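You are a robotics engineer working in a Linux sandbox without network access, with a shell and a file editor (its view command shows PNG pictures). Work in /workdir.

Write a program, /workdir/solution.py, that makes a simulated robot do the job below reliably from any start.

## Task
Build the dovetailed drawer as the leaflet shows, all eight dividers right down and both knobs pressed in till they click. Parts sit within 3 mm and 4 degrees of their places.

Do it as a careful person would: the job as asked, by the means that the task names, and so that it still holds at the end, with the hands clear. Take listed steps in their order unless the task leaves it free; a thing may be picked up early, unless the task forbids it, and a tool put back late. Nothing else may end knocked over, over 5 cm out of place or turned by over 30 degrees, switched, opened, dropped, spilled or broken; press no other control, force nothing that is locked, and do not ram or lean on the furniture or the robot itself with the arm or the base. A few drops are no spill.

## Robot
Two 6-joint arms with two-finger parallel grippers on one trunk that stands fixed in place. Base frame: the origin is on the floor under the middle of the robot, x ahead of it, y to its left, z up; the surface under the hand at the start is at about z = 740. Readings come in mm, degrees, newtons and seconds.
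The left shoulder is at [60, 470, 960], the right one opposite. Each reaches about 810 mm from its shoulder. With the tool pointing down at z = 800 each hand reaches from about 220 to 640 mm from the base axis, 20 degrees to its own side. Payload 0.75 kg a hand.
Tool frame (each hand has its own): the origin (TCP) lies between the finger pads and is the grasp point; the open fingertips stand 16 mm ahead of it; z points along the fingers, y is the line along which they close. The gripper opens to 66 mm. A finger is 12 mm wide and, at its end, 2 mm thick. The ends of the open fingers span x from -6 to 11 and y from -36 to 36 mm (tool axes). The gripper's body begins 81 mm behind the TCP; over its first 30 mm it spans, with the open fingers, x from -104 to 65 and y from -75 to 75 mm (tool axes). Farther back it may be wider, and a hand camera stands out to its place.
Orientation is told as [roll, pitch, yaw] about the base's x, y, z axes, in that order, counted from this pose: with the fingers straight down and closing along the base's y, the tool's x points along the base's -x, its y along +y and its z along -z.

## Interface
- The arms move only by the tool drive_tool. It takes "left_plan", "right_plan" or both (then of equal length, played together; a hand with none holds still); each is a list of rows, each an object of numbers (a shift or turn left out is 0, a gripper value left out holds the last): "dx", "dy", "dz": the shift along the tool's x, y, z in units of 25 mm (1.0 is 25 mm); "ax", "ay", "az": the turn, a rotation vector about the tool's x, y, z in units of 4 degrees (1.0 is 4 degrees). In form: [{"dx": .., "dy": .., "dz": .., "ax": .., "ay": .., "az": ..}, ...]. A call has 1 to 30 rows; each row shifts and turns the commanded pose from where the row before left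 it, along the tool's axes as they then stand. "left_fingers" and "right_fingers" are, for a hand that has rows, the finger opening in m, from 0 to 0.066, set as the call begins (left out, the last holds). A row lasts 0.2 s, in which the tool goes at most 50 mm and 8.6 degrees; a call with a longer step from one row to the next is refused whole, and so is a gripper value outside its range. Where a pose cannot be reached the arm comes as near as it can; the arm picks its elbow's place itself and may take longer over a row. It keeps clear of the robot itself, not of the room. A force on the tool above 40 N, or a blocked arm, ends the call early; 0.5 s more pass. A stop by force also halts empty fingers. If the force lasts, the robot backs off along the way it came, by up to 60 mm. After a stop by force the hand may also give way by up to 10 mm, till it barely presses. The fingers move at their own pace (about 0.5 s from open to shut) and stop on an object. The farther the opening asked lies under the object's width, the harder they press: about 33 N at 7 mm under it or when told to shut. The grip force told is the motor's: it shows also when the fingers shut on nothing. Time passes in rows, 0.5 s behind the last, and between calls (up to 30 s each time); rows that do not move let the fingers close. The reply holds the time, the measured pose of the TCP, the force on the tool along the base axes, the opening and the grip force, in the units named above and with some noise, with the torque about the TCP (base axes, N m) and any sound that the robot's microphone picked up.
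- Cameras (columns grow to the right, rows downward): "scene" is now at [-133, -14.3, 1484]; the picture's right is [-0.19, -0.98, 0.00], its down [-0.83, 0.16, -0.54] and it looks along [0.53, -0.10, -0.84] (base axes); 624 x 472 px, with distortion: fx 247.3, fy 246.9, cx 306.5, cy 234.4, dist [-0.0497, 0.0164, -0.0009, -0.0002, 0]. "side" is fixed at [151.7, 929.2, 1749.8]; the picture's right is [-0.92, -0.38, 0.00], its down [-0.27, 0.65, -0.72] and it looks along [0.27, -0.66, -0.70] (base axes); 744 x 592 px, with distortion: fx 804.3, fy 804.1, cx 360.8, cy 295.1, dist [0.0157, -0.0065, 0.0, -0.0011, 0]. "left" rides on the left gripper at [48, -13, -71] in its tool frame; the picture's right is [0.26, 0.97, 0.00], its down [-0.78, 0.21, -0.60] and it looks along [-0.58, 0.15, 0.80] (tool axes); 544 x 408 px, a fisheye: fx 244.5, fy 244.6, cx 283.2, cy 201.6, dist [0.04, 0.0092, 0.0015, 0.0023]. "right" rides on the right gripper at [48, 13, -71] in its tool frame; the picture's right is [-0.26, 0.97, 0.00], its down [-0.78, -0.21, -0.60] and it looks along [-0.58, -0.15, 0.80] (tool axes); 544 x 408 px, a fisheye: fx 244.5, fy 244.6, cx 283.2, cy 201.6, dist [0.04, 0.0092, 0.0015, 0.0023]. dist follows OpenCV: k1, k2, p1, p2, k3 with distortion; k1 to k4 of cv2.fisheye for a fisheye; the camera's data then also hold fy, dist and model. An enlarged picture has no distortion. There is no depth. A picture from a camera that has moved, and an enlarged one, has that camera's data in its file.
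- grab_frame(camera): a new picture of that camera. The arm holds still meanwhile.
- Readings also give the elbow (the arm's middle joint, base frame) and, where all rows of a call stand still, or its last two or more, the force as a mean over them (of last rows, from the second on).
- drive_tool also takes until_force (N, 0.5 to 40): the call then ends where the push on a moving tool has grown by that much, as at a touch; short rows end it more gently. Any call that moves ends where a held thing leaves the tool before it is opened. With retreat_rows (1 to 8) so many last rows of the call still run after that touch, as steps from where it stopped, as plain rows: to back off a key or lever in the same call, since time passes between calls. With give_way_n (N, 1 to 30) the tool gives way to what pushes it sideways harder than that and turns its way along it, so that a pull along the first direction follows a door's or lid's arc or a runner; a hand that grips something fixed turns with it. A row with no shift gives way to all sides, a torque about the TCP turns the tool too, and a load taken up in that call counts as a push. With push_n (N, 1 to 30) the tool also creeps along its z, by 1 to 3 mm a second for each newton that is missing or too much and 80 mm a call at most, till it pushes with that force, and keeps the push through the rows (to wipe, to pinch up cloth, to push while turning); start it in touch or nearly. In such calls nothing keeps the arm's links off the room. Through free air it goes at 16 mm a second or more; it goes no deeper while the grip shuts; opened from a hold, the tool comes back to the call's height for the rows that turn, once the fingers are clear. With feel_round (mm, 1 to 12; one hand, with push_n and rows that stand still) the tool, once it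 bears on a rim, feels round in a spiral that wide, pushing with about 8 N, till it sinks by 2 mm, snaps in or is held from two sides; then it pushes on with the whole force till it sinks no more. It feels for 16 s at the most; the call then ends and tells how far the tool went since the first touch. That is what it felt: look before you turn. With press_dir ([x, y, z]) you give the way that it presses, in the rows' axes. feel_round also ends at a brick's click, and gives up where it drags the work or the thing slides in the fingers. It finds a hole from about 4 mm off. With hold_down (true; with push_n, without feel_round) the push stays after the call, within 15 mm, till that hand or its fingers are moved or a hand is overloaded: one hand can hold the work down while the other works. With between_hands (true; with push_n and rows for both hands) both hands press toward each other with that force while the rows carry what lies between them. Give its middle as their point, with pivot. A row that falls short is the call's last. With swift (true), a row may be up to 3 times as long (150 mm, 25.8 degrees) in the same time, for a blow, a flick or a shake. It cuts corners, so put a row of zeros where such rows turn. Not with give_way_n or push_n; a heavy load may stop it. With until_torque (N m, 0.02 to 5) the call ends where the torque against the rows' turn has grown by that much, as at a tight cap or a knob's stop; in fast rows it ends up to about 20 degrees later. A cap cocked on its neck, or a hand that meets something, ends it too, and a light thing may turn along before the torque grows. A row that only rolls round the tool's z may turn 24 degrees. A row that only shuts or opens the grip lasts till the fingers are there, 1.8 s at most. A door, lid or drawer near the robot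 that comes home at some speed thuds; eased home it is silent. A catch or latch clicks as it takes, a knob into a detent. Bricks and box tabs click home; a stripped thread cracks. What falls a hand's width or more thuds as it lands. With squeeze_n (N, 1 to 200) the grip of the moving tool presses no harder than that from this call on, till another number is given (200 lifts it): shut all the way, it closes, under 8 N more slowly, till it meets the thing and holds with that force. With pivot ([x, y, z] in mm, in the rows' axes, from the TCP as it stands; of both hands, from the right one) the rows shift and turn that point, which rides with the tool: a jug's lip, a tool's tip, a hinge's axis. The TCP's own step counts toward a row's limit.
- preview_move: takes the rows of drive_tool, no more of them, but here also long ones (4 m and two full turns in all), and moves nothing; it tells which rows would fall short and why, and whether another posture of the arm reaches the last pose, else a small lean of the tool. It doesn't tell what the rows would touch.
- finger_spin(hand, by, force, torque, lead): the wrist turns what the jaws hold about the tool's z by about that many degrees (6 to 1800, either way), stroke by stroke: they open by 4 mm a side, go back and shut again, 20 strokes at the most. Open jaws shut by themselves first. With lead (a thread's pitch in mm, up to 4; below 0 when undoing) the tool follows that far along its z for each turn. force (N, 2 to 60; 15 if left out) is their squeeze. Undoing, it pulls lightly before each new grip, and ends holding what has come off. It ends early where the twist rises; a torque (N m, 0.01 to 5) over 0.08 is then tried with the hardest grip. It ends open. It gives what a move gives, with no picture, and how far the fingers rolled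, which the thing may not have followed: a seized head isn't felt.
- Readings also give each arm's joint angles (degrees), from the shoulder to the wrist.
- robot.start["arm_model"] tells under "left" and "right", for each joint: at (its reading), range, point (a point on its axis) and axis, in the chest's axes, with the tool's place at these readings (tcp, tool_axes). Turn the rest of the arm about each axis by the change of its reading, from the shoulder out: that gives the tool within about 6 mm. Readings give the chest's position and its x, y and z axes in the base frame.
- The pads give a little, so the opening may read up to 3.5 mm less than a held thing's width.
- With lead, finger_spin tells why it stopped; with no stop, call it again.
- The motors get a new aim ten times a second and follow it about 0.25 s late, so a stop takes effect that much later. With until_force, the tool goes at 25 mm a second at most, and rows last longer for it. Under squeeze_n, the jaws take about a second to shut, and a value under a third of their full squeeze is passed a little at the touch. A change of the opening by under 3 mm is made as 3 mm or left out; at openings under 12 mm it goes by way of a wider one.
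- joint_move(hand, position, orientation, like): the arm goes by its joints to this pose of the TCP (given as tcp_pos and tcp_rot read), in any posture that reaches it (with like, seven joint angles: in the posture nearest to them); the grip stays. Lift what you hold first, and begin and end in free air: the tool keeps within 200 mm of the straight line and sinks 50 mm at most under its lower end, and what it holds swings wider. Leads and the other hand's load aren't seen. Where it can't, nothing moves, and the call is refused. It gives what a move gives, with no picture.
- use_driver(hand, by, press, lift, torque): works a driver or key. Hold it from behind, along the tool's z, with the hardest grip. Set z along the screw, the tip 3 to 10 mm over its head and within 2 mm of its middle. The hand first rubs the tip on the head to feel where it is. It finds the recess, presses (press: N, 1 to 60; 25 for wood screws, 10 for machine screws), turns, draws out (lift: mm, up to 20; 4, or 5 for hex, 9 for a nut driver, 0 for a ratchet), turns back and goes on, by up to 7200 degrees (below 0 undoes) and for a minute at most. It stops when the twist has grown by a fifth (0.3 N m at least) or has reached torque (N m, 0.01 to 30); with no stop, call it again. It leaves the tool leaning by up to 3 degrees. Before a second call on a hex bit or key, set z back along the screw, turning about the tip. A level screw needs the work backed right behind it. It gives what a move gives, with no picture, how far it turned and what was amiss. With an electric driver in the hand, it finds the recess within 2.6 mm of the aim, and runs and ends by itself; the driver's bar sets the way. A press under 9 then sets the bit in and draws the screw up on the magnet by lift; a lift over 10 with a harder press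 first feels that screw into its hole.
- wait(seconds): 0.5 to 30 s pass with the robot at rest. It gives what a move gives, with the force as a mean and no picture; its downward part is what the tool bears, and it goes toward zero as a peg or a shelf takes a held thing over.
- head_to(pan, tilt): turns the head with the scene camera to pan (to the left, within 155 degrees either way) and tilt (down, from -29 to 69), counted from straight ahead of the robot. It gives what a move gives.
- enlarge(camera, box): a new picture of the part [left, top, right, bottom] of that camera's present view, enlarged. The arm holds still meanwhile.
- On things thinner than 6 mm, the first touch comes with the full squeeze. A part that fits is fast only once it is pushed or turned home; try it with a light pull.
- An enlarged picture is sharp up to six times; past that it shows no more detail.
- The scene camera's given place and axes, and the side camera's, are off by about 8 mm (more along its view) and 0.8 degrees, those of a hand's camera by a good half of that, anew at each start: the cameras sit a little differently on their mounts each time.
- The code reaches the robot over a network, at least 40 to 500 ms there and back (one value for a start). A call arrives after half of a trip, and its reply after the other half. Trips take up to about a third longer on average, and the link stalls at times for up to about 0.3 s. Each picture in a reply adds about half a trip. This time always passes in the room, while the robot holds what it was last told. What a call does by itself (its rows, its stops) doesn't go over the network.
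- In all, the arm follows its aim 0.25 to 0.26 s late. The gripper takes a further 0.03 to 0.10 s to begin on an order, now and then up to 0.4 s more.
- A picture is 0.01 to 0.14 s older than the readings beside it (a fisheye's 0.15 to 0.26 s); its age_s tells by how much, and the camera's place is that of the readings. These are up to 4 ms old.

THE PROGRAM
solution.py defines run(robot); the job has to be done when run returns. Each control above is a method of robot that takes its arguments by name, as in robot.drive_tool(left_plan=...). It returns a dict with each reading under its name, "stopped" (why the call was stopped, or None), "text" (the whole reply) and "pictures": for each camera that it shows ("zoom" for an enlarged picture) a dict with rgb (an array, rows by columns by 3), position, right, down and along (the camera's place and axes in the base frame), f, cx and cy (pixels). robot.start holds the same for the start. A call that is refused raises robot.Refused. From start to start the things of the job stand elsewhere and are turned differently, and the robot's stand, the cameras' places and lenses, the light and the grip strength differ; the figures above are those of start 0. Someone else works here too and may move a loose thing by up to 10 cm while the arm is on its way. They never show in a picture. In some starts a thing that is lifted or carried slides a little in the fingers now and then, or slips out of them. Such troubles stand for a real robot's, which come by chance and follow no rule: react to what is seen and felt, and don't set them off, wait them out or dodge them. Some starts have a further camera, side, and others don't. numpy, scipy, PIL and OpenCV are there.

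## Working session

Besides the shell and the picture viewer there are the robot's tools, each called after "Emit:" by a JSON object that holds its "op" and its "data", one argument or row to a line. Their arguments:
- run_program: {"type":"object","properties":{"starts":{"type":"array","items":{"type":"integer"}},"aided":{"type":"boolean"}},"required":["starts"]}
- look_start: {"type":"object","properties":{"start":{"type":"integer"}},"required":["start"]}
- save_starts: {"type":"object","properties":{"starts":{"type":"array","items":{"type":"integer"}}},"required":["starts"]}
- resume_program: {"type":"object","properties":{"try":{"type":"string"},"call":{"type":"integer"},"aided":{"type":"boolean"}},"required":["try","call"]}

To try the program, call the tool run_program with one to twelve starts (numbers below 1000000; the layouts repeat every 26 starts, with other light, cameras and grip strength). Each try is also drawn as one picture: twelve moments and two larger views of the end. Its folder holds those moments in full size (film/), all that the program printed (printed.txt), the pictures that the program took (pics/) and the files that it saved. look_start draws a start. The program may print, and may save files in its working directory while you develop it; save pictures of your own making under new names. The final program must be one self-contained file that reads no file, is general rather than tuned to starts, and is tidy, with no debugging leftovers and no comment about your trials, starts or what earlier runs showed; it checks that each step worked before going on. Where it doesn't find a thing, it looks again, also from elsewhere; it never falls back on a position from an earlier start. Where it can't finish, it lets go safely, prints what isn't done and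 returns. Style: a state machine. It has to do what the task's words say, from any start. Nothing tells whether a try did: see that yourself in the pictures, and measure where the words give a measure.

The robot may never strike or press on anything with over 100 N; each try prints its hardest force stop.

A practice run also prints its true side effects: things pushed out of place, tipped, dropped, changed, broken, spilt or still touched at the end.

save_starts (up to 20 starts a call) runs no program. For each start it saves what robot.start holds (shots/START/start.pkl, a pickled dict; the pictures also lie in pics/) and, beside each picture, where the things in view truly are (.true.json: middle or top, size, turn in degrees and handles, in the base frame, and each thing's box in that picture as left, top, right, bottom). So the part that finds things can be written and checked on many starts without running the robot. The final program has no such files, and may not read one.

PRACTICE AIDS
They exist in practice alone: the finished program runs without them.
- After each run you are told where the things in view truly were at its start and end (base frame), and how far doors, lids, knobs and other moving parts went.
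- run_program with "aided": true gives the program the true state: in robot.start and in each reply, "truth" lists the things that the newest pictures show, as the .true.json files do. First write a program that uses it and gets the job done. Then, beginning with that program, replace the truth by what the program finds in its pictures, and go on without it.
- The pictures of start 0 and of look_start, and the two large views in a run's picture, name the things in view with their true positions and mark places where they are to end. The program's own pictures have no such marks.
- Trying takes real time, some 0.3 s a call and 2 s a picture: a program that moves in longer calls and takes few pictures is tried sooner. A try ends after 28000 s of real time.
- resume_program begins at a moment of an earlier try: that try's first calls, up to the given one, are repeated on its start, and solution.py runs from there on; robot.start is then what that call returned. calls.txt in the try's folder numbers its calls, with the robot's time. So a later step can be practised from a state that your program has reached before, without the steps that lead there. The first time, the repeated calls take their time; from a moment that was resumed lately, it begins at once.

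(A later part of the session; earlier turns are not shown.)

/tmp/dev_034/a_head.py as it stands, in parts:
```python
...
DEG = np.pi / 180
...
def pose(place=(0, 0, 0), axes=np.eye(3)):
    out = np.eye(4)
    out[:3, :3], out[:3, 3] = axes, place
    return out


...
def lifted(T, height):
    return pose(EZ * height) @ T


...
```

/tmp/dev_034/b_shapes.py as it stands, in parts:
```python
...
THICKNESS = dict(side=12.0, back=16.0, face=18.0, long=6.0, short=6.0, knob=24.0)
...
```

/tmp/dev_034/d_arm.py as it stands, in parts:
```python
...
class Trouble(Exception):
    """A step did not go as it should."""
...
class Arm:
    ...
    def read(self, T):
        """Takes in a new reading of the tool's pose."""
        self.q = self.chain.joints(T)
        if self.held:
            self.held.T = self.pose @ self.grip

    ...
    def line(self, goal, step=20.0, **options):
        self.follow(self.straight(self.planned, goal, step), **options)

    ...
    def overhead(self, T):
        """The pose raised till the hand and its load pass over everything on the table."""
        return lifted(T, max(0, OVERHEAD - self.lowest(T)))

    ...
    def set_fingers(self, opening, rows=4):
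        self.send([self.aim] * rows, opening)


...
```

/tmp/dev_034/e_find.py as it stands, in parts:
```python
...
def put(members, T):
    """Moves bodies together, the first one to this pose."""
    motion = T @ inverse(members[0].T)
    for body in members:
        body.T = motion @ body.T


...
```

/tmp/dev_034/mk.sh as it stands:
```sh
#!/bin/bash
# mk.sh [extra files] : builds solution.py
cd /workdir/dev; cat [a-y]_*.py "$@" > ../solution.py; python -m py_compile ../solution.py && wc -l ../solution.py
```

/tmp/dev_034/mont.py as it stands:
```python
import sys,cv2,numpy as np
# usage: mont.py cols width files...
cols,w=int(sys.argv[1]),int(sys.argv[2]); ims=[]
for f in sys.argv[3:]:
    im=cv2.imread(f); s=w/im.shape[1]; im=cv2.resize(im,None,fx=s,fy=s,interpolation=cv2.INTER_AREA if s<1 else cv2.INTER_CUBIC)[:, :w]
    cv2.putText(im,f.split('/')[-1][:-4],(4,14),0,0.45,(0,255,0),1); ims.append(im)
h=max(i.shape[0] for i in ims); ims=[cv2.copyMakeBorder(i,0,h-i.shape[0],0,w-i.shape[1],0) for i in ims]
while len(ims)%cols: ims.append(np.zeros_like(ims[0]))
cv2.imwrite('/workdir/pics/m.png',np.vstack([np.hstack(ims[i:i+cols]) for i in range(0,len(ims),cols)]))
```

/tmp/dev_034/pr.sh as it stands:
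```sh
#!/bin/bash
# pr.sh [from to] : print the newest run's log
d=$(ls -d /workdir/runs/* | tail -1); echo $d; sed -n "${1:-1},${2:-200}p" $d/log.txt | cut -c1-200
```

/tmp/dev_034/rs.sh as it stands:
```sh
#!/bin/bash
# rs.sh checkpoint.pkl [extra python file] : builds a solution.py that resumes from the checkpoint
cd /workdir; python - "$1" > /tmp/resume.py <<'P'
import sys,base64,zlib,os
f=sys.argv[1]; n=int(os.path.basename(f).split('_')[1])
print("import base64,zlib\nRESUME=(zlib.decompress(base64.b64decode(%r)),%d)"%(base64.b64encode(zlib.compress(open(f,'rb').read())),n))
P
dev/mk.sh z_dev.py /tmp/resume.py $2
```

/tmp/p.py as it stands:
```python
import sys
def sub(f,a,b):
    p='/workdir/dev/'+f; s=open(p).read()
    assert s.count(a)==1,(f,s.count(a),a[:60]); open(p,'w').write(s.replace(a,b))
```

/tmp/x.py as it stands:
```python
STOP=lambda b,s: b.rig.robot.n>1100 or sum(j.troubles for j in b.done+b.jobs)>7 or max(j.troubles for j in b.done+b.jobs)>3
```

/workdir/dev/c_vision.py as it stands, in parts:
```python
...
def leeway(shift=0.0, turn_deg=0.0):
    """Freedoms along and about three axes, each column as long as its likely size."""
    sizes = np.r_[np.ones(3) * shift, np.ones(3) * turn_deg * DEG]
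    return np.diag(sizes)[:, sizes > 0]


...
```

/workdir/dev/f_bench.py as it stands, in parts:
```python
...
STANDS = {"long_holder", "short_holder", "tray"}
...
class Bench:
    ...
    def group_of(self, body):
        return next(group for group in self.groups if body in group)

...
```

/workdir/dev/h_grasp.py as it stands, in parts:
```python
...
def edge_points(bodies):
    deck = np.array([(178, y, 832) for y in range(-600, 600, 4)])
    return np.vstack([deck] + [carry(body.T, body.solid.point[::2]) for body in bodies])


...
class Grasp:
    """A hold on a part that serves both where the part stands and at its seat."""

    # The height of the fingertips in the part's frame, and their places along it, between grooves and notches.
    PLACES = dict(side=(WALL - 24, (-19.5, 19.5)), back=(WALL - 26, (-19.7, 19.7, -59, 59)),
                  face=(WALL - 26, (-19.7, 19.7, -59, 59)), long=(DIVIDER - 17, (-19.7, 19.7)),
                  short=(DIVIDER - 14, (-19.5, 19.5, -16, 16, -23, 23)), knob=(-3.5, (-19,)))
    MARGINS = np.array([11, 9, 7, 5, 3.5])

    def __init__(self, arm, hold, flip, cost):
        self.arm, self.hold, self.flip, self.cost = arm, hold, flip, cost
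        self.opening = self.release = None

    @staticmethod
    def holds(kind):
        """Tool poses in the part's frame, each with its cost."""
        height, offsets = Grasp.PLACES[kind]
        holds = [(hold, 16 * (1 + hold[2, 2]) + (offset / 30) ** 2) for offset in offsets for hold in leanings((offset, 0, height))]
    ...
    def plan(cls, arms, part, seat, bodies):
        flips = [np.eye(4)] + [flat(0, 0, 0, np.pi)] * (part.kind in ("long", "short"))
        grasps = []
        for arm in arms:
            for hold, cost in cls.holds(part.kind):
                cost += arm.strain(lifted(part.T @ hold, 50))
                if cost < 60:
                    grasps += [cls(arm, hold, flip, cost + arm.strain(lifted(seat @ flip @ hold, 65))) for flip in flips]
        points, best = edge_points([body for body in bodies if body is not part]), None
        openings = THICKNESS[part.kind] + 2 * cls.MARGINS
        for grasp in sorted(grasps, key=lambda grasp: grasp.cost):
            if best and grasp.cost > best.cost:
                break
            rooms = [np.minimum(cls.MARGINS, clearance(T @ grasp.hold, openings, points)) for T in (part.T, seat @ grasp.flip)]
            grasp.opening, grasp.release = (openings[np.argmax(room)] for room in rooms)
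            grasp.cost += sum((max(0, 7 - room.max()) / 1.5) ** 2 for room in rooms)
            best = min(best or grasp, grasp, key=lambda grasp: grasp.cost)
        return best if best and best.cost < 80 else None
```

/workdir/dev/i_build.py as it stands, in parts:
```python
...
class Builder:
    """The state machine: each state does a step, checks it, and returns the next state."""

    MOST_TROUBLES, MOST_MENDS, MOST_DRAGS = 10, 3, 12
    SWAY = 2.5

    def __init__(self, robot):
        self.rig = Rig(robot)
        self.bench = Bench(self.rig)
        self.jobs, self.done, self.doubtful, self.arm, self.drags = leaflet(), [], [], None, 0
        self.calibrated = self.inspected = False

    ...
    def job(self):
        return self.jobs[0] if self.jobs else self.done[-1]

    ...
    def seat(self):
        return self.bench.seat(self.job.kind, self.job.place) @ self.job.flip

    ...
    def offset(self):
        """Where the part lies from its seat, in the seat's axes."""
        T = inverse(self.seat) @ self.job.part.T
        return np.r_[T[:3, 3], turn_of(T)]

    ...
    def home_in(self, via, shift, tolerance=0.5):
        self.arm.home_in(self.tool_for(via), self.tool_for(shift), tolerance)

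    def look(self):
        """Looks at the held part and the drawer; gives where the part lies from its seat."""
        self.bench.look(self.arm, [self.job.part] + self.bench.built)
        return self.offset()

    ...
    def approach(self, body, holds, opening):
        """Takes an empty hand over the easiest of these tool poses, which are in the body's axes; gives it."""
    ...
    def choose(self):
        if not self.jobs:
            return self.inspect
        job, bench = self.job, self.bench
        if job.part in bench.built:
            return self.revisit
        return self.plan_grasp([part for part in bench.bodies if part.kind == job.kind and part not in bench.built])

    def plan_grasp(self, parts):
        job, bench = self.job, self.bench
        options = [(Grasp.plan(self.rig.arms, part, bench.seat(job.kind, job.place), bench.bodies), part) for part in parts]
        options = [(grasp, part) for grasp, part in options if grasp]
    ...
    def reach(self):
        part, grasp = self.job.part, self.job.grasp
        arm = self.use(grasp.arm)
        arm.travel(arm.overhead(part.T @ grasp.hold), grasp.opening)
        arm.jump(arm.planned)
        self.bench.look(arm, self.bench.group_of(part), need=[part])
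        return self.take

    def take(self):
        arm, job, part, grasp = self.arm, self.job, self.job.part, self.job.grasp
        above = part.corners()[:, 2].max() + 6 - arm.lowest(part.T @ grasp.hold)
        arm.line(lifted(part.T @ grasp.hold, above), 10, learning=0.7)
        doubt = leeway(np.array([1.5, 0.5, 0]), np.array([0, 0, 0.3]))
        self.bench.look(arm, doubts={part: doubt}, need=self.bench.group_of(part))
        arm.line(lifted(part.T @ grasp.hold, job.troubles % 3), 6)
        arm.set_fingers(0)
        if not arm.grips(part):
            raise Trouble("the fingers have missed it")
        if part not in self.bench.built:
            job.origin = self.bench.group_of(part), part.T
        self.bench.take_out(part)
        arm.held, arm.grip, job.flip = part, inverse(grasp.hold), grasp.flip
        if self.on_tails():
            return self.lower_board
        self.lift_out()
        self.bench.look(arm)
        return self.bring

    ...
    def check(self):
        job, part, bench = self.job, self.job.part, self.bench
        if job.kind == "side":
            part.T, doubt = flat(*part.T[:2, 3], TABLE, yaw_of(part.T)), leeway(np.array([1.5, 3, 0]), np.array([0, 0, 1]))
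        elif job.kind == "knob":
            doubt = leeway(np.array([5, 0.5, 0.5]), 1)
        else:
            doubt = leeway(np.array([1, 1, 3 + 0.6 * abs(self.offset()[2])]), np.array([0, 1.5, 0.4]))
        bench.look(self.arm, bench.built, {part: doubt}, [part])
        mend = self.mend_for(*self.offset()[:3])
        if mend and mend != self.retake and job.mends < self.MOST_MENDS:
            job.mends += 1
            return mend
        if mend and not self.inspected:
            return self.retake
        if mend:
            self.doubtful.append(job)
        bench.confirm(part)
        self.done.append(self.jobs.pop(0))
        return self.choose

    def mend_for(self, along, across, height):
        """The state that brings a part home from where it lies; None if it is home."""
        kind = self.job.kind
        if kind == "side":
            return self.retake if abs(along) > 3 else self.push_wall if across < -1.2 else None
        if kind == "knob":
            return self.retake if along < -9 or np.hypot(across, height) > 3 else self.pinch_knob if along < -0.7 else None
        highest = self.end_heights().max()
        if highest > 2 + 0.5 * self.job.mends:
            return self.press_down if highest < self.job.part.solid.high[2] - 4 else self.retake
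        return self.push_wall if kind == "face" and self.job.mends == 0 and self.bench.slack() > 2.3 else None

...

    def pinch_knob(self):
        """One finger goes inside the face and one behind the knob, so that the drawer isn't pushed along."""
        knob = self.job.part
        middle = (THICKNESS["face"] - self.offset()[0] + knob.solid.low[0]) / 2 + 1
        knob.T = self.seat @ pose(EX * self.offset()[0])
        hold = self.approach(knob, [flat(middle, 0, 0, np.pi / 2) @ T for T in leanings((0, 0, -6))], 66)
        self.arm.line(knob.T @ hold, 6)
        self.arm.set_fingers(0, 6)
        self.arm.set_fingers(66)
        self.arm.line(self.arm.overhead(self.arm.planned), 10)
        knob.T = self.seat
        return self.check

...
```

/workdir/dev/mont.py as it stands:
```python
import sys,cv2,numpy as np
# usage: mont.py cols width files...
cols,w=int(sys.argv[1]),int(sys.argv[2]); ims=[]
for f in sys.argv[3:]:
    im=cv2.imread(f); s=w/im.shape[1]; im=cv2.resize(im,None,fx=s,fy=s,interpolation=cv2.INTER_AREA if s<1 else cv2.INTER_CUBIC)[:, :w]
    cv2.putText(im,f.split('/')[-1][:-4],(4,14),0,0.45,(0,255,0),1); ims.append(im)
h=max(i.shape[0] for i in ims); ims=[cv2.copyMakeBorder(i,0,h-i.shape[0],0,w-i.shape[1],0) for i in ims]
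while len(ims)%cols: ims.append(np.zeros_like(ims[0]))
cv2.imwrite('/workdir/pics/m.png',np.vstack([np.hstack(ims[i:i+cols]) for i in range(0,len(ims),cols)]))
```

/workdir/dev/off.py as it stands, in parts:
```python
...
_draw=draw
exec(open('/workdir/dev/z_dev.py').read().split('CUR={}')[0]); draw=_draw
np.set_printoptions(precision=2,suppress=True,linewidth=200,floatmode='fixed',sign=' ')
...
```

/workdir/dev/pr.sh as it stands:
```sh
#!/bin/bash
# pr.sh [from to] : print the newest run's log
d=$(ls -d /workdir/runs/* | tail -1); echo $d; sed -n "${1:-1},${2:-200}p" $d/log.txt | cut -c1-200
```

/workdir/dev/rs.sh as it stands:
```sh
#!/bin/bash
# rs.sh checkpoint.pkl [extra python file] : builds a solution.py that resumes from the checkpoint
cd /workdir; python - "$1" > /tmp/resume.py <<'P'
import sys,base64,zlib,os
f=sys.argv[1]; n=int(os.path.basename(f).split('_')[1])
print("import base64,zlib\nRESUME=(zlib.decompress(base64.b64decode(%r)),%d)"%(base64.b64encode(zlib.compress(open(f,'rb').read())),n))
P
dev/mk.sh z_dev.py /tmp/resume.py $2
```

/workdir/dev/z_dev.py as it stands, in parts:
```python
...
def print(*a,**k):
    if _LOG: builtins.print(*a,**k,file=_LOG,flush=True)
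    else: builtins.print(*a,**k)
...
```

```bash
cd /workdir; cat > /tmp/e.py <<'E'
exec(open('/tmp/p.py').read())
f='i_build.py'
sub(f,'''        job, bench = self.job, self.bench
        options = [(Grasp.plan(self.rig.arms, part, bench.seat(job.kind, job.place), bench.bodies), part) for part in parts]
        options = [(grasp, part) for grasp, part in options if grasp]
        if not options:
            raise Trouble("no hand can take it")
        job.grasp, job.part = min(options, key=lambda option: option[0].cost)
        return self.reach
''','''        """Takes the part that is easiest to bring; of two, it also minds which is left for the next seat."""
        def plan(part, job):
            return Grasp.plan(self.rig.arms, part, self.bench.seat(job.kind, job.place), self.bench.bodies)

        grasps = [plan(part, self.job) for part in parts]
        costs = np.array([grasp.cost for grasp in grasps])
        if len(parts) == 2:
            costs += [plan(part, self.jobs[1]).cost for part in parts[::-1]]
        self.job.grasp, self.job.part = grasps[costs.argmin()], parts[costs.argmin()]
        if self.job.grasp.cost >= Grasp.HOPELESS:
            raise Trouble("no hand can take it")
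        return self.reach
''')
sub(f,'''        self.bench.look(arm, self.bench.group_of(part), need=[part])
''','''        group = self.bench.group_of(part)
        unsettled = self.job.troubles and group[0].kind in STANDS
        self.bench.look(arm, group, {part: leeway(np.array([7, 1, 0.5]), np.array([3, 0, 0.5]))} if unsettled else {}, [part])
''')
sub(f,'''        mend = self.mend_for(*self.offset()[:3])
''','''        mend = self.mend_for()
''')
sub(f,'''    def mend_for(self, along, across, height):
        """The state that brings a part home from where it lies; None if it is home."""
        kind = self.job.kind
        if kind == "side":
            return self.retake if abs(along) > 3 else self.push_wall if across < -1.2 else None
''','''    def mend_for(self):
        """The state that brings a part home from where it lies; None if it is home."""
        kind, (along, across, height, _, _, yaw) = self.job.kind, self.offset()
        if kind == "side":
            if abs(along) > 5:
                return self.retake
            if abs(yaw) > 0.5 * DEG and across > -3.5:
                return self.slide_side
            return self.push_wall if across < -1.5 - 0.3 * self.job.mends else None
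''')
sub(f,'''    def pinch_knob(self):
''','''    def slide_side(self):
        """A corner of the tongue stands on the root of a tail: the side is drawn along till the corner drops in."""
        side, (_, across, *_, yaw) = self.job.part, self.offset()
        opening = THICKNESS["side"] + 16
        hold = self.approach(side, [hold for hold, _ in Grasp.holds("side")], opening)
        arm = self.arm
        arm.line(lifted(side.T @ hold, 12), 10, learning=0.7)
        arm.line(side.T @ hold, 4)
        arm.set_fingers(0)
        for shift in (across + 0.5, 3):
            arm.line(self.seat @ pose((-2.5 * np.sign(yaw), shift, -1.5)) @ hold, 0.8, learning=0)
        arm.set_fingers(opening)
        arm.line(arm.overhead(arm.planned), 10)
        side.T = self.seat
        put(self.bench.built, pose(side.T[:3, 1] * 1.5) @ self.bench.bottom.T)
        return self.check

    def pinch_knob(self):
''')
sub(f,"MOST_TROUBLES, MOST_MENDS, MOST_DRAGS = 10, 3, 12","MOST_TROUBLES, MOST_MENDS, MOST_DRAGS = 10, 4, 12")
f='h_grasp.py'
sub(f,'''    MARGINS = np.array([11, 9, 7, 5, 3.5])
''','''    MARGINS = np.array([11, 9, 7, 5, 3.5])
    HOPELESS = 80
''')
sub(f,'''        points, best = edge_points([body for body in bodies if body is not part]), None
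''','''        points, best = edge_points([body for body in bodies if body is not part]), cls(None, None, None, cls.HOPELESS)
''')
sub(f,"if best and grasp.cost > best.cost:","if grasp.cost > best.cost:")
sub(f,'''            best = min(best or grasp, grasp, key=lambda grasp: grasp.cost)
        return best if best and best.cost < 80 else None
''','''            best = min(best, grasp, key=lambda grasp: grasp.cost)
        return best
''')
E
python /tmp/e.py; for s in 14 18 20 22 15 17; do echo == $s; grep "checked the .* side" runs/035_start$s/log.txt | cut -c9-100; done; grep -B14 -A6 "out of reach" runs/035_start18/log.txt | cut -c1-170 | head -40;  grep -B7 -A3 "missed it" runs/035_start22/log.txt | cut -c1-170
```

```text
== 14
the far side [-0.3 -9.4  0.0  0.0  0.0 -0.2] [ 0.0  0.0]  -> push_wall
the far side [-0.1  0.5  0.0  0.0  0.0  0.1] [ 0.0  0.0]  -> None
the near side [ 0.8 -7.4 -0.0  0.0  0.0  0.1] [-0.0 -0.0]  -> push_wall
the near side [-0.1 -0.3 -0.0  0.0  0.0  0.0] [-0.0 -0.0]  -> None
== 18
the far side [-0.1 -7.4  0.0  0.0  0.0  0.2] [ 0.0  0.0]  -> push_wall
the far side [ 0.0  0.1  0.0  0.0  0.0 -0.5] [ 0.0  0.0]  -> None
the near side [-1.5 -8.5  0.0  0.0  0.0  0.0] [ 0.0  0.0]  -> push_wall
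the near side [-0.9 -1.2 -0.0  0.0  0.0 -1.0] [-0.0 -0.0]  -> push_wall
the near side [-0.1 -0.9  0.0  0.0  0.0 -0.8] [ 0.0  0.0]  -> None
== 20
the far side [ 0.6 -7.5  0.0  0.0  0.0  0.1] [ 0.0  0.0]  -> push_wall
the far side [ 0.1  0.5  0.0  0.0  0.0 -0.1] [ 0.0  0.0]  -> None
the near side [ 1.1 -5.9  0.0  0.0  0.0 -0.1] [ 0.0  0.0]  -> push_wall
the near side [ 0.0  0.3  0.0  0.0  0.0 -0.1] [ 0.0  0.0]  -> None
== 22
the far side [ 0.4 -8.3  0.0  0.0  0.0 -0.1] [ 0.0  0.0]  -> push_wall
the far side [ 0.1  0.3 -0.0  0.0  0.0 -0.0] [-0.0 -0.0]  -> None
the near side [-0.7 -7.9  0.0  0.0  0.0 -0.1] [ 0.0  0.0]  -> push_wall
the near side [-1.1 -1.6  0.0  0.0  0.0 -0.9] [ 0.0  0.0]  -> push_wall
the near side [-1.2 -1.5  0.0  0.0  0.0 -0.9] [ 0.0  0.0]  -> push_wall
the near side [-1.2 -1.6  0.0  0.0  0.0 -0.9] [ 0.0  0.0]  -> push_wall
the near side [-0.0 -7.1  0.0  0.0  0.0  0.2] [ 0.0  0.0]  -> push_wall
the near side [-0.5 -1.4  0.0  0.0  0.0 -0.9] [ 0.0  0.0]  -> push_wall
the near side [-0.5 -1.5  0.0  0.0  0.0 -0.9] [ 0.0  0.0]  -> push_wall
the near side [ 0.1 -0.6  0.0  0.0  0.0 -0.3] [ 0.0  0.0]  -> None
== 15
the far side [ 0.1 -8.2  0.0  0.0  0.0 -0.2] [ 0.0  0.0]  -> push_wall
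the far side [ 0.1  0.5  0.0  0.0  0.0  0.1] [ 0.0  0.0]  -> None
the near side [-0.5 -7.4  0.0  0.0  0.0 -0.3] [ 0.0  0.0]  -> push_wall
the near side [-0.7 -1.4  0.0  0.0  0.0 -0.8] [ 0.0  0.0]  -> push_wall
the near side [-0.7 -1.3  0.0  0.0  0.0 -0.8] [ 0.0  0.0]  -> push_wall
the near side [-0.6 -1.3  0.0  0.0  0.0 -0.8] [ 0.0  0.0]  -> push_wall
the near side [ 0.5 -6.9  0.0  0.0  0.0 -0.2] [ 0.0  0.0]  -> push_wall
the near side [-0.0 -0.3  0.0  0.0  0.0  0.0] [ 0.0  0.0]  -> None
== 17
the far side [ -0.8 -10.8   0.0   0.0   0.0  -0.6] [ 0.0  0.0]  -> push_wall
the far side [-0.1  0.0  0.0  0.0  0.0 -0.0] [ 0.0  0.0]  -> None
the near side [ 0.7 -6.9  0.0  0.0  0.0 -0.3] [ 0.0  0.0]  -> push_wall
the near side [ 1.0 -1.3  0.0  0.0  0.0  0.8] [ 0.0  0.0]  -> push_wall
the near side [ 0.8 -1.3  0.0  0.0  0.0  0.8] [ 0.0  0.0]  -> push_wall
the near side [ 0.9 -1.3  0.0  0.0  0.0  0.8] [ 0.0  0.0]  -> push_wall
the near side [-0.2 -6.7  0.0  0.0  0.0 -0.3] [ 0.0  0.0]  -> push_wall
the near side [ 0.1 -0.2  0.0  0.0  0.0 -0.0] [ 0.0  0.0]  -> None
  look 234 corr [ 0.1  0.4  0.2  0.0  0.0  0.0] sup 0.72 0.80 part 0.73/92 pl 0.70 foc 0.75  3s
checked knob 1 [-0.2  0.0 -0.4  0.0 -0.0 -0.1] [-0.4 -0.4]  -> None
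[236] choose knob 2 t=453 real=406
[236] reach knob 2 t=453 real=406
  grasp right tilt 40 at -15 open 46/46 cost 4.5
  move 238 r 46 miss [ 0.6  0.9 -1.0  0.3  0.0  0.2] F [-14.0  -8.0   2.0] w 46.1 
  look 239 corr [ 0.2  0.2 -0.1  0.1  0.0  0.0] sup 0.62 0.75 part 0.60/106 pl 0.56 foc 0.63  3s
[241] take knob 2 t=467 real=416
  move 242 r 5 miss [-1.4 -0.6 -3.7 -0.0  0.6 -0.2] F [-6.0 -3.0  4.0] w 46.1 
  look 242 corr [ 0.3  0.1 -0.1  0.1  0.1  0.0] sup 0.60 part 0.54/98 pl 0.53 foc 0.60  1s
  move 244 r 3 miss [ 2.2  0.1  4.2  0.1 -0.6 -0.2] F [-6.0 -3.0  5.0] w 46.1 
  move 246 r 8 miss [-0.2  0.4  2.3  0.1 -0.1  0.1] F [-1.0 -1.0 -6.0] w 22.2  off [-218.0 -397.9   65.5   -0.0   -0.9 -116.5]
  look 246 corr [ 0.2 -0.1  0.0  0.0  0.0  0.0] sup 0.62 part 0.52/98 pl 0.56 foc 0.60 grip [ 3.3  0.0  0.1  0.0 -0.6  0.0]  off [-217.0 -396.0   63.6   -0.5   -1.2 -116.
[247] bring knob 2 t=476 real=425
   NOTE 248 right hand out of reach, approached as far as the arm can row 16 (row 16: the arm can't take that pose from this posture; short by 5.0 mm and 2.0 degrees)
  move 248 r 35 miss [ 188.3 -166.4   -4.0   -2.3    0.9  -69.4] F [ 8.0  4.0 -4.0] w 22.2  off [-206.5 -210.7   58.2    0.8    2.3  -69.4]
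knob 2: the right arm was stopped: out of reach
[248] recover knob 2 t=480 real=429
  move 249 r 1 miss [ 5.0  2.4 19.9  1.5 -2.1 -0.0] F [ 4.0  1.0 -4.0] w 22.2  off [-207.8 -210.2   78.9    1.0    1.9  -69.7]
[250] bring knob 2 t=483 real=431
  move 251 r 25 miss [ 1.3  0.4  0.3 -0.2 -0.5  0.4] F [-7.0 -5.0  3.0] w 22.2  off [-29.6  -1.3  63.2  -0.5   0.2   0.4]
  look 251 corr [ 0.4 -0.0 -0.0  0.0  0.1  0.0] sup 0.72 0.79 part 0.67/163 pl 0.62 foc 0.76 grip [-0.6 -0.1  1.3  0.1  1.9  0.1]  off [-28.8  -2.0  61.9  -0.5   2.1   0.
[253] start_knob knob 2 t=489 real=439
  grasp right tilt 30 at -16 open 46/46 cost 2.9
  move 301 r 45 miss [-0.4  0.7 -1.5  0.1  0.3  0.1] F [-18.0  -7.0   1.0] w 46.0 
  look 302 corr [-0.2 -0.3 -0.3  0.1 -0.1 -0.0] sup 0.55 0.74 part 0.51/166 pl 0.48 foc 0.56  2s
[304] take knob 2 t=589 real=515
  move 305 r 5 miss [-1.4 -0.3 -1.5 -0.0  0.2 -0.2] F [ 2.0  1.0  4.0] w 46.0 
  look 305 corr [-0.2 -0.1 -0.1  0.0 -0.0 -0.0] sup 0.56 part 0.53/92 pl 0.49 foc 0.60  1s
  move 307 r 3 miss [-1.7 -0.4 -3.3 -0.3  0.5 -0.1] F [-8.0 -3.0  4.0] w 46.0 
knob 2: the fingers have missed it
[308] recover knob 2 t=596 real=520
  move 310 r 11 miss [ 1.3  1.9  2.9  0.1 -0.4  0.2] F [-4.0 -2.0 -6.0] w 40.4 
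[311] survey knob 2 t=602 real=524
```

```bash
cd /workdir; cat > /tmp/e.py <<'E'
exec(open('/tmp/p.py').read())
f='i_build.py'
sub(f,'''        arm.line(lifted(part.T @ grasp.hold, job.troubles % 3), 6)
''','''        arm.home_in(lifted(part.T @ grasp.hold, 7), lifted(part.T @ grasp.hold, job.troubles % 3), 1.4, 3)
''')
sub(f,'''        arm.line(lifted(part.T @ grasp.hold, above), 10, learning=0.7)
''','''        arm.line(lifted(part.T @ grasp.hold, above), 10)
''')
E
python /tmp/e.py; ls runs/035_start12 | grep "check" | tr '\n' ' '; cat > /tmp/y.py <<'E'
STOP=lambda b,s: len(b.done)>=3 or max(j.troubles for j in b.done+b.jobs)>3
E
f=$(ls runs/035_start12/ck_*check* | sed -n 4p); echo $f; dev/rs.sh $f /tmp/y.py
```

```text
ck_0059_check.pkl ck_0070_check.pkl ck_0096_check.pkl ck_0108_check.pkl ck_0119_check.pkl ck_0130_check.pkl ck_0155_check.pkl ck_0167_check.pkl ck_0178_check.pkl ck_0189_check.pkl ck_0216_check.pkl ck_0229_check.pkl ck_0240_check.pkl ck_0251_check.pkl runs/035_start12/ck_0108_check.pkl
2057 ../solution.py
```

Emit:
{"op": "resume_program", "data": {
  "try": "035_start12",
  "call": 108
}}

```text
start 12: the program ran to its end; ended at 295 s after 64 calls; force stops 0; side effects: none; picture: runs/036_start12/film.png
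truly, at the start (base frame, mm): oak drawer bottom middle [533.0, -14.0, 745.0], turned -163.0 degrees; dovetailed side middle [479.0, 146.0, 768.0], turned -74.0 degrees; dovetailed side middle [458.0, -166.0, 768.0], turned 85.0 degrees; ash back board middle [585.0, 432.0, 768.0], turned -177.0 degrees; walnut face board middle [502.0, -424.0, 768.0], turned -170.0 degrees; long divider middle [539.0, 330.0, 767.0], turned -8.0 degrees; long divider middle [534.0, 296.0, 767.0], turned -8.0 degrees; long divider middle [529.0, 261.0, 767.0], turned -8.0 degrees; short divider middle [445.0, -216.0, 767.0], turned 1.0 degrees; short divider middle [446.0, -251.0, 767.0], turned 1.0 degrees; short divider middle [447.0, -286.0, 767.0], turned 1.0 degrees; short divider middle [447.0, -321.0, 767.0], turned 1.0 degrees; short divider middle [448.0, -356.0, 767.0], turned 1.0 degrees; turned knob middle [728.0, -266.0, 760.0], turned -97.0 degrees; turned knob middle [721.0, -325.0, 760.0], turned -97.0 degrees; wide grooved holder middle [447.0, -286.0, 749.0], turned -89.0 degrees
truly, at the end (base frame, mm): oak drawer bottom middle [381.0, -17.0, 745.0], turned 175.0 degrees; dovetailed side middle [261.0, -6.0, 768.0], turned -5.0 degrees; dovetailed side middle [502.0, -29.0, 768.0], turned 174.0 degrees; ash back board middle [390.0, 65.0, 768.0], turned 175.0 degrees; walnut face board middle [502.0, -424.0, 768.0], turned -170.0 degrees; long divider middle [539.0, 330.0, 767.0], turned -8.0 degrees; long divider middle [534.0, 296.0, 767.0], turned -8.0 degrees; long divider middle [529.0, 261.0, 767.0], turned -8.0 degrees; short divider middle [445.0, -216.0, 767.0], turned 1.0 degrees; short divider middle [446.0, -251.0, 767.0], turned 1.0 degrees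; short divider middle [447.0, -286.0, 767.0], turned 1.0 degrees; short divider middle [447.0, -321.0, 767.0], turned 1.0 degrees; short divider middle [448.0, -356.0, 767.0], turned 1.0 degrees; turned knob middle [728.0, -266.0, 760.0], turned -97.0 degrees; turned knob middle [721.0, -325.0, 760.0], turned -97.0 degrees; narrow grooved holder middle [534.0, 296.0, 749.0], turned -98.0 degrees
END real 92 left 11 []
```

```bash
cd /workdir; dev/pr.sh 1 26 | cut -c1-150
```

```text
/workdir/runs/036_start12
[108] check the near side t=202 real=0
  look 108 corr [-0.7 -0.6 -0.8 -0.0  0.0  0.0] sup 0.74 0.82 part 0.78/585 pl 0.58 foc 0.72  2s
checked the near side [ 1.6 -1.7  0.0  0.0  0.0  0.9] [ 0.0  0.0]  -> slide_side
[110] slide_side the near side t=202 real=3
  move 112 r 41 miss [ 1.3  0.4  2.0  0.4 -0.0 -0.2] F [ 4.0 10.0 -2.0] w 28.0 
  look 113 corr [-1.1  1.6 -0.3  0.2 -0.2 -0.2] sup 0.77 0.76 part 0.73/681 pl 0.56 foc 0.71  3s
  move 116 r 4 miss [-0.0 -0.4 -0.1  0.2 -0.0  0.1] F [ 0.0  0.0  3.0] w 28.0 
  move 117 r 3 miss [ 0.0 -1.3 -2.0 -0.3  0.2  0.1] F [-3.0 -6.0  2.0] w 28.0 
  move 119 r 6 miss [-0.7 -0.4 -0.7 -0.1  0.1  0.0] F [-4.0 -9.0  2.0] w 11.2 
  move 120 r 6 miss [-1.3  1.7 -0.3 -0.1  0.1 -0.1] F [ -6.0 -10.0   0.0] w 11.2 
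  move 122 r 5 miss [ 1.6  1.8  2.1  0.2 -0.2 -0.4] F [-1.0 -1.0 -5.0] w 28.3 
[122] check the near side t=226 real=19
  look 122 corr [ 0.3 -0.0  0.0 -0.0 -0.0 -0.0] sup 0.81 0.75 part 0.76/582 pl 0.53 foc 0.70  2s
checked the near side [ 0.4 -1.7  0.0  0.0  0.0  0.7] [ 0.0  0.0]  -> slide_side
[124] slide_side the near side t=226 real=21
  move 125 r 5 miss [ 1.4  1.5  1.9 -0.1 -0.0  0.0] F [ -4.0 -11.0   1.0] w 28.3 
  look 126 corr [ 0.0  0.5  0.7 -0.1  0.1  0.0] sup 0.78 0.75 part 0.74/674 pl 0.53 foc 0.70  2s
  move 129 r 4 miss [-0.6 -0.2  0.7 -0.1  0.1  0.1] F [ 2.0  2.0  3.0] w 28.3 
  move 130 r 3 miss [-0.3  0.1 -0.6 -0.0 -0.1  0.2] F [ 0.0  1.0  4.0] w 28.3 
  move 132 r 5 miss [-0.2 -0.8  0.5  0.1 -0.1  0.1] F [ -5.0 -13.0   3.0] w 11.2 
  move 133 r 6 miss [-1.4  1.6  0.8  0.1 -0.1  0.0] F [ -7.0 -11.0   4.0] w 11.2 
  move 135 r 5 miss [ 2.0  1.4  2.4  0.3 -0.3 -0.4] F [ 1.0  2.0 -6.0] w 28.3 
[135] check the near side t=242 real=32
  look 135 corr [ 0.5 -0.3 -0.2  0.0  0.0  0.0] sup 0.80 0.73 part 0.74/670 pl 0.53 foc 0.69  2s
checked the near side [ 0.1 -1.3  0.0  0.0  0.0  0.3] [ 0.0  0.0]  -> None
[137] choose the back t=242 real=34
```

```bash
cd /workdir; cat > /tmp/a.py <<'E'
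exec(open('/workdir/dev/off.py').read())
d='/workdir/runs/036_start12'
fs=sorted(glob.glob(d+'/pics/*.png'),key=lambda f:int(os.path.basename(f).split('_')[0]))
print([os.path.basename(f) for f in fs][:14])
E
python /tmp/a.py; python dev/mont.py 1 1400 runs/036_start12/L_0108.jpg runs/036_start12/L_0122.jpg runs/036_start12/L_0135.jpg
```

```text
['133_right.png', '134_zoom.png', '139_right.png', '140_zoom.png', '149_right.png', '150_zoom.png', '153_right.png', '154_zoom.png', '163_right.png', '164_zoom.png', '169_left.png', '170_zoom.png', '172_left.png', '177_left.png']
```

View /workdir/pics/m.png

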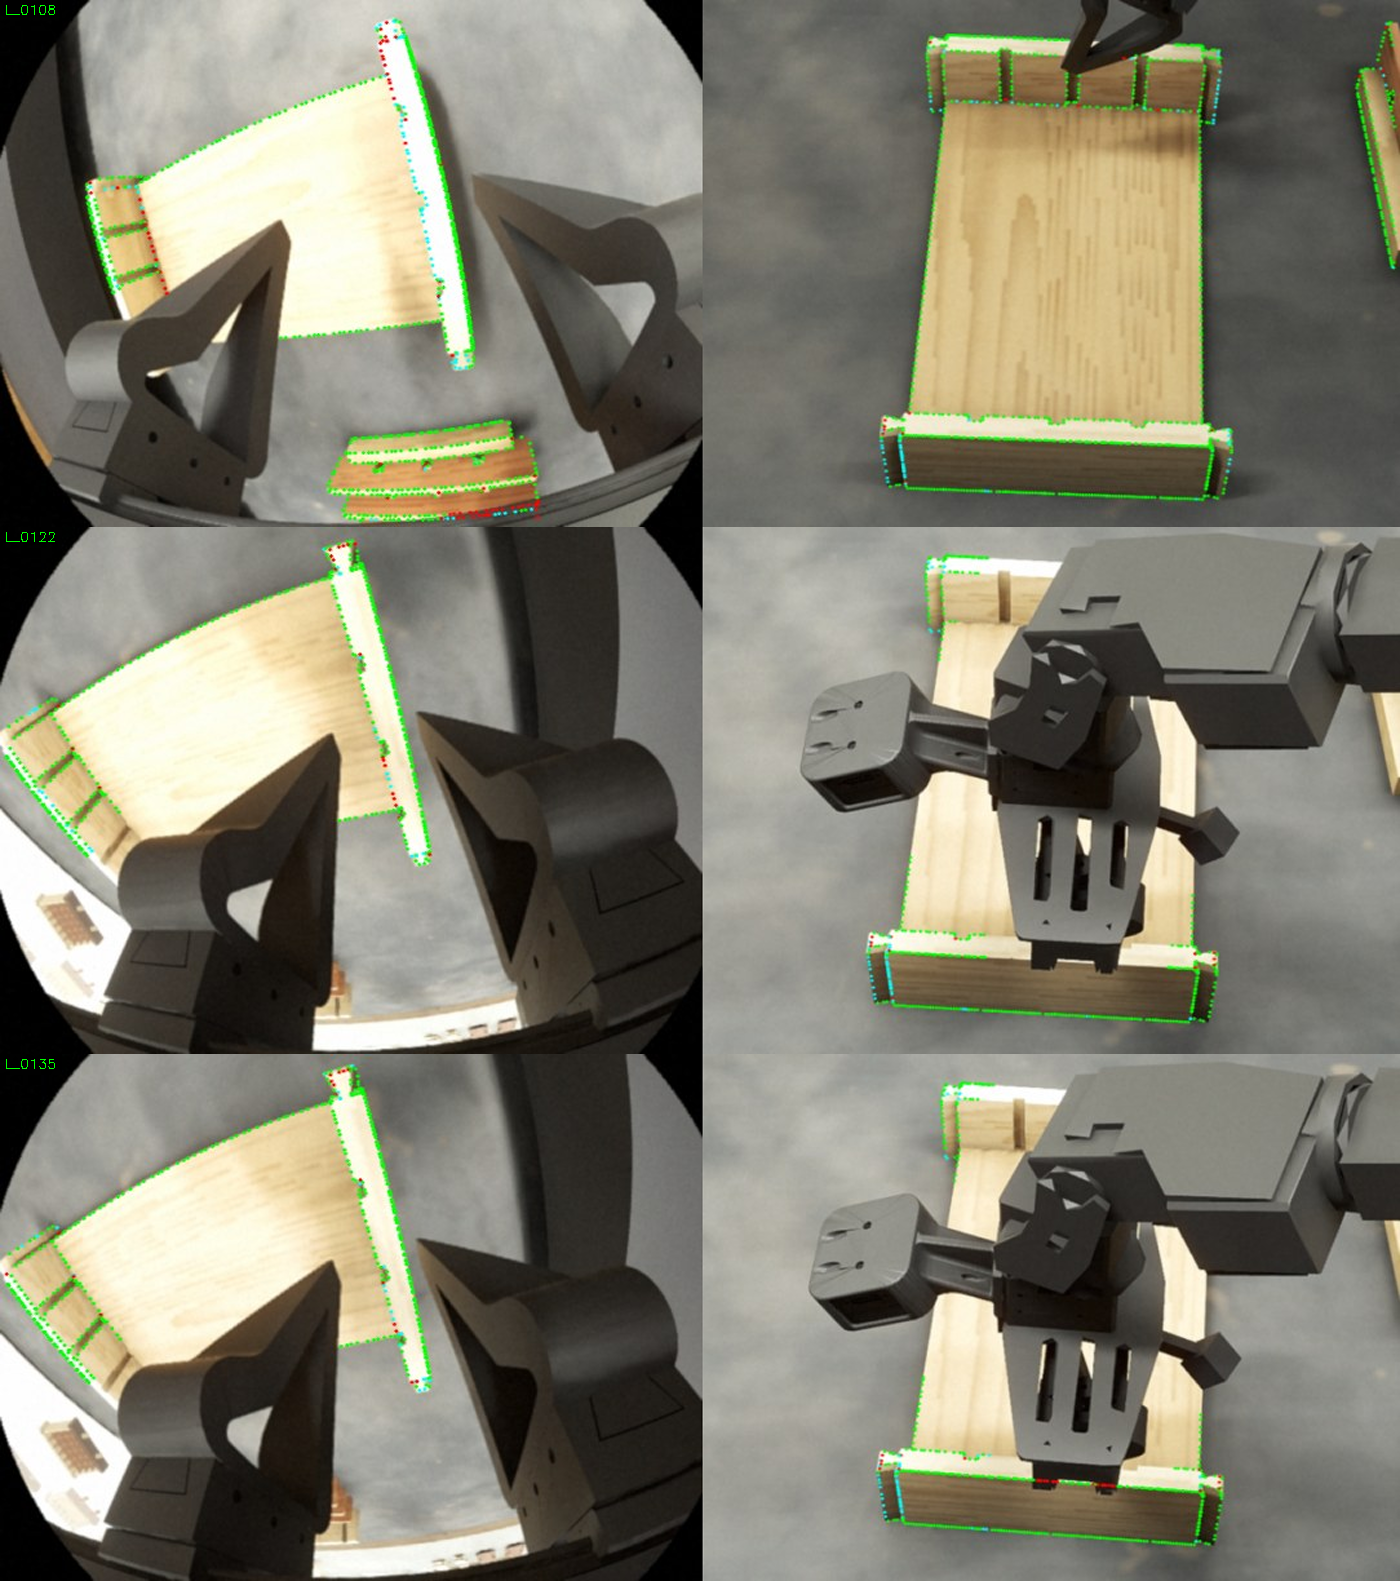

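```bash
cd /workdir; cat > /tmp/e.py <<'E'
exec(open('/tmp/p.py').read())
f='i_build.py'
sub(f,'''        side, (_, across, *_, yaw) = self.job.part, self.offset()
''','''        side, way = self.job.part, -np.sign(self.offset()[5])
''')
sub(f,'''        for shift in (across + 0.5, 3):
            arm.line(self.seat @ pose((-2.5 * np.sign(yaw), shift, -1.5)) @ hold, 0.8, learning=0)
''','''        arm.line(side.T @ pose((4 * way, -0.3, -1.5)) @ hold, 0.8, learning=0)
        arm.line(self.seat @ pose((3 * way, 3.5, -1.5)) @ hold, 0.8, learning=0)
''')
f='z_dev.py'
s=open('/workdir/dev/'+f).read()
E
python /tmp/e.py; dev/mk.sh z_dev.py /tmp/x.py; cat > dev/sum.sh <<'E'
#!/bin/bash
# sum.sh NNN : troubles, mends and notes of a run
for d in /workdir/runs/$1_start*; do echo "== $(basename $d) $(tail -1 $d/log.txt | cut -c1-80) slides=$(grep -c '\] slide_side' $d/log.txt) second=$(grep -c '\] catch_second' $d/log.txt)"; grep -n "^the \|^knob\|^long\|^short\|Error\|Not done\|Not sure\|FAILED\|-> press\|-> retake\|NOTE.*\(thud\|slip\)" $d/log.txt | grep -v "snap" | cut -c1-${2:-130} | head -${3:-10}; done
E
```

```text
2055 ../solution.py
```

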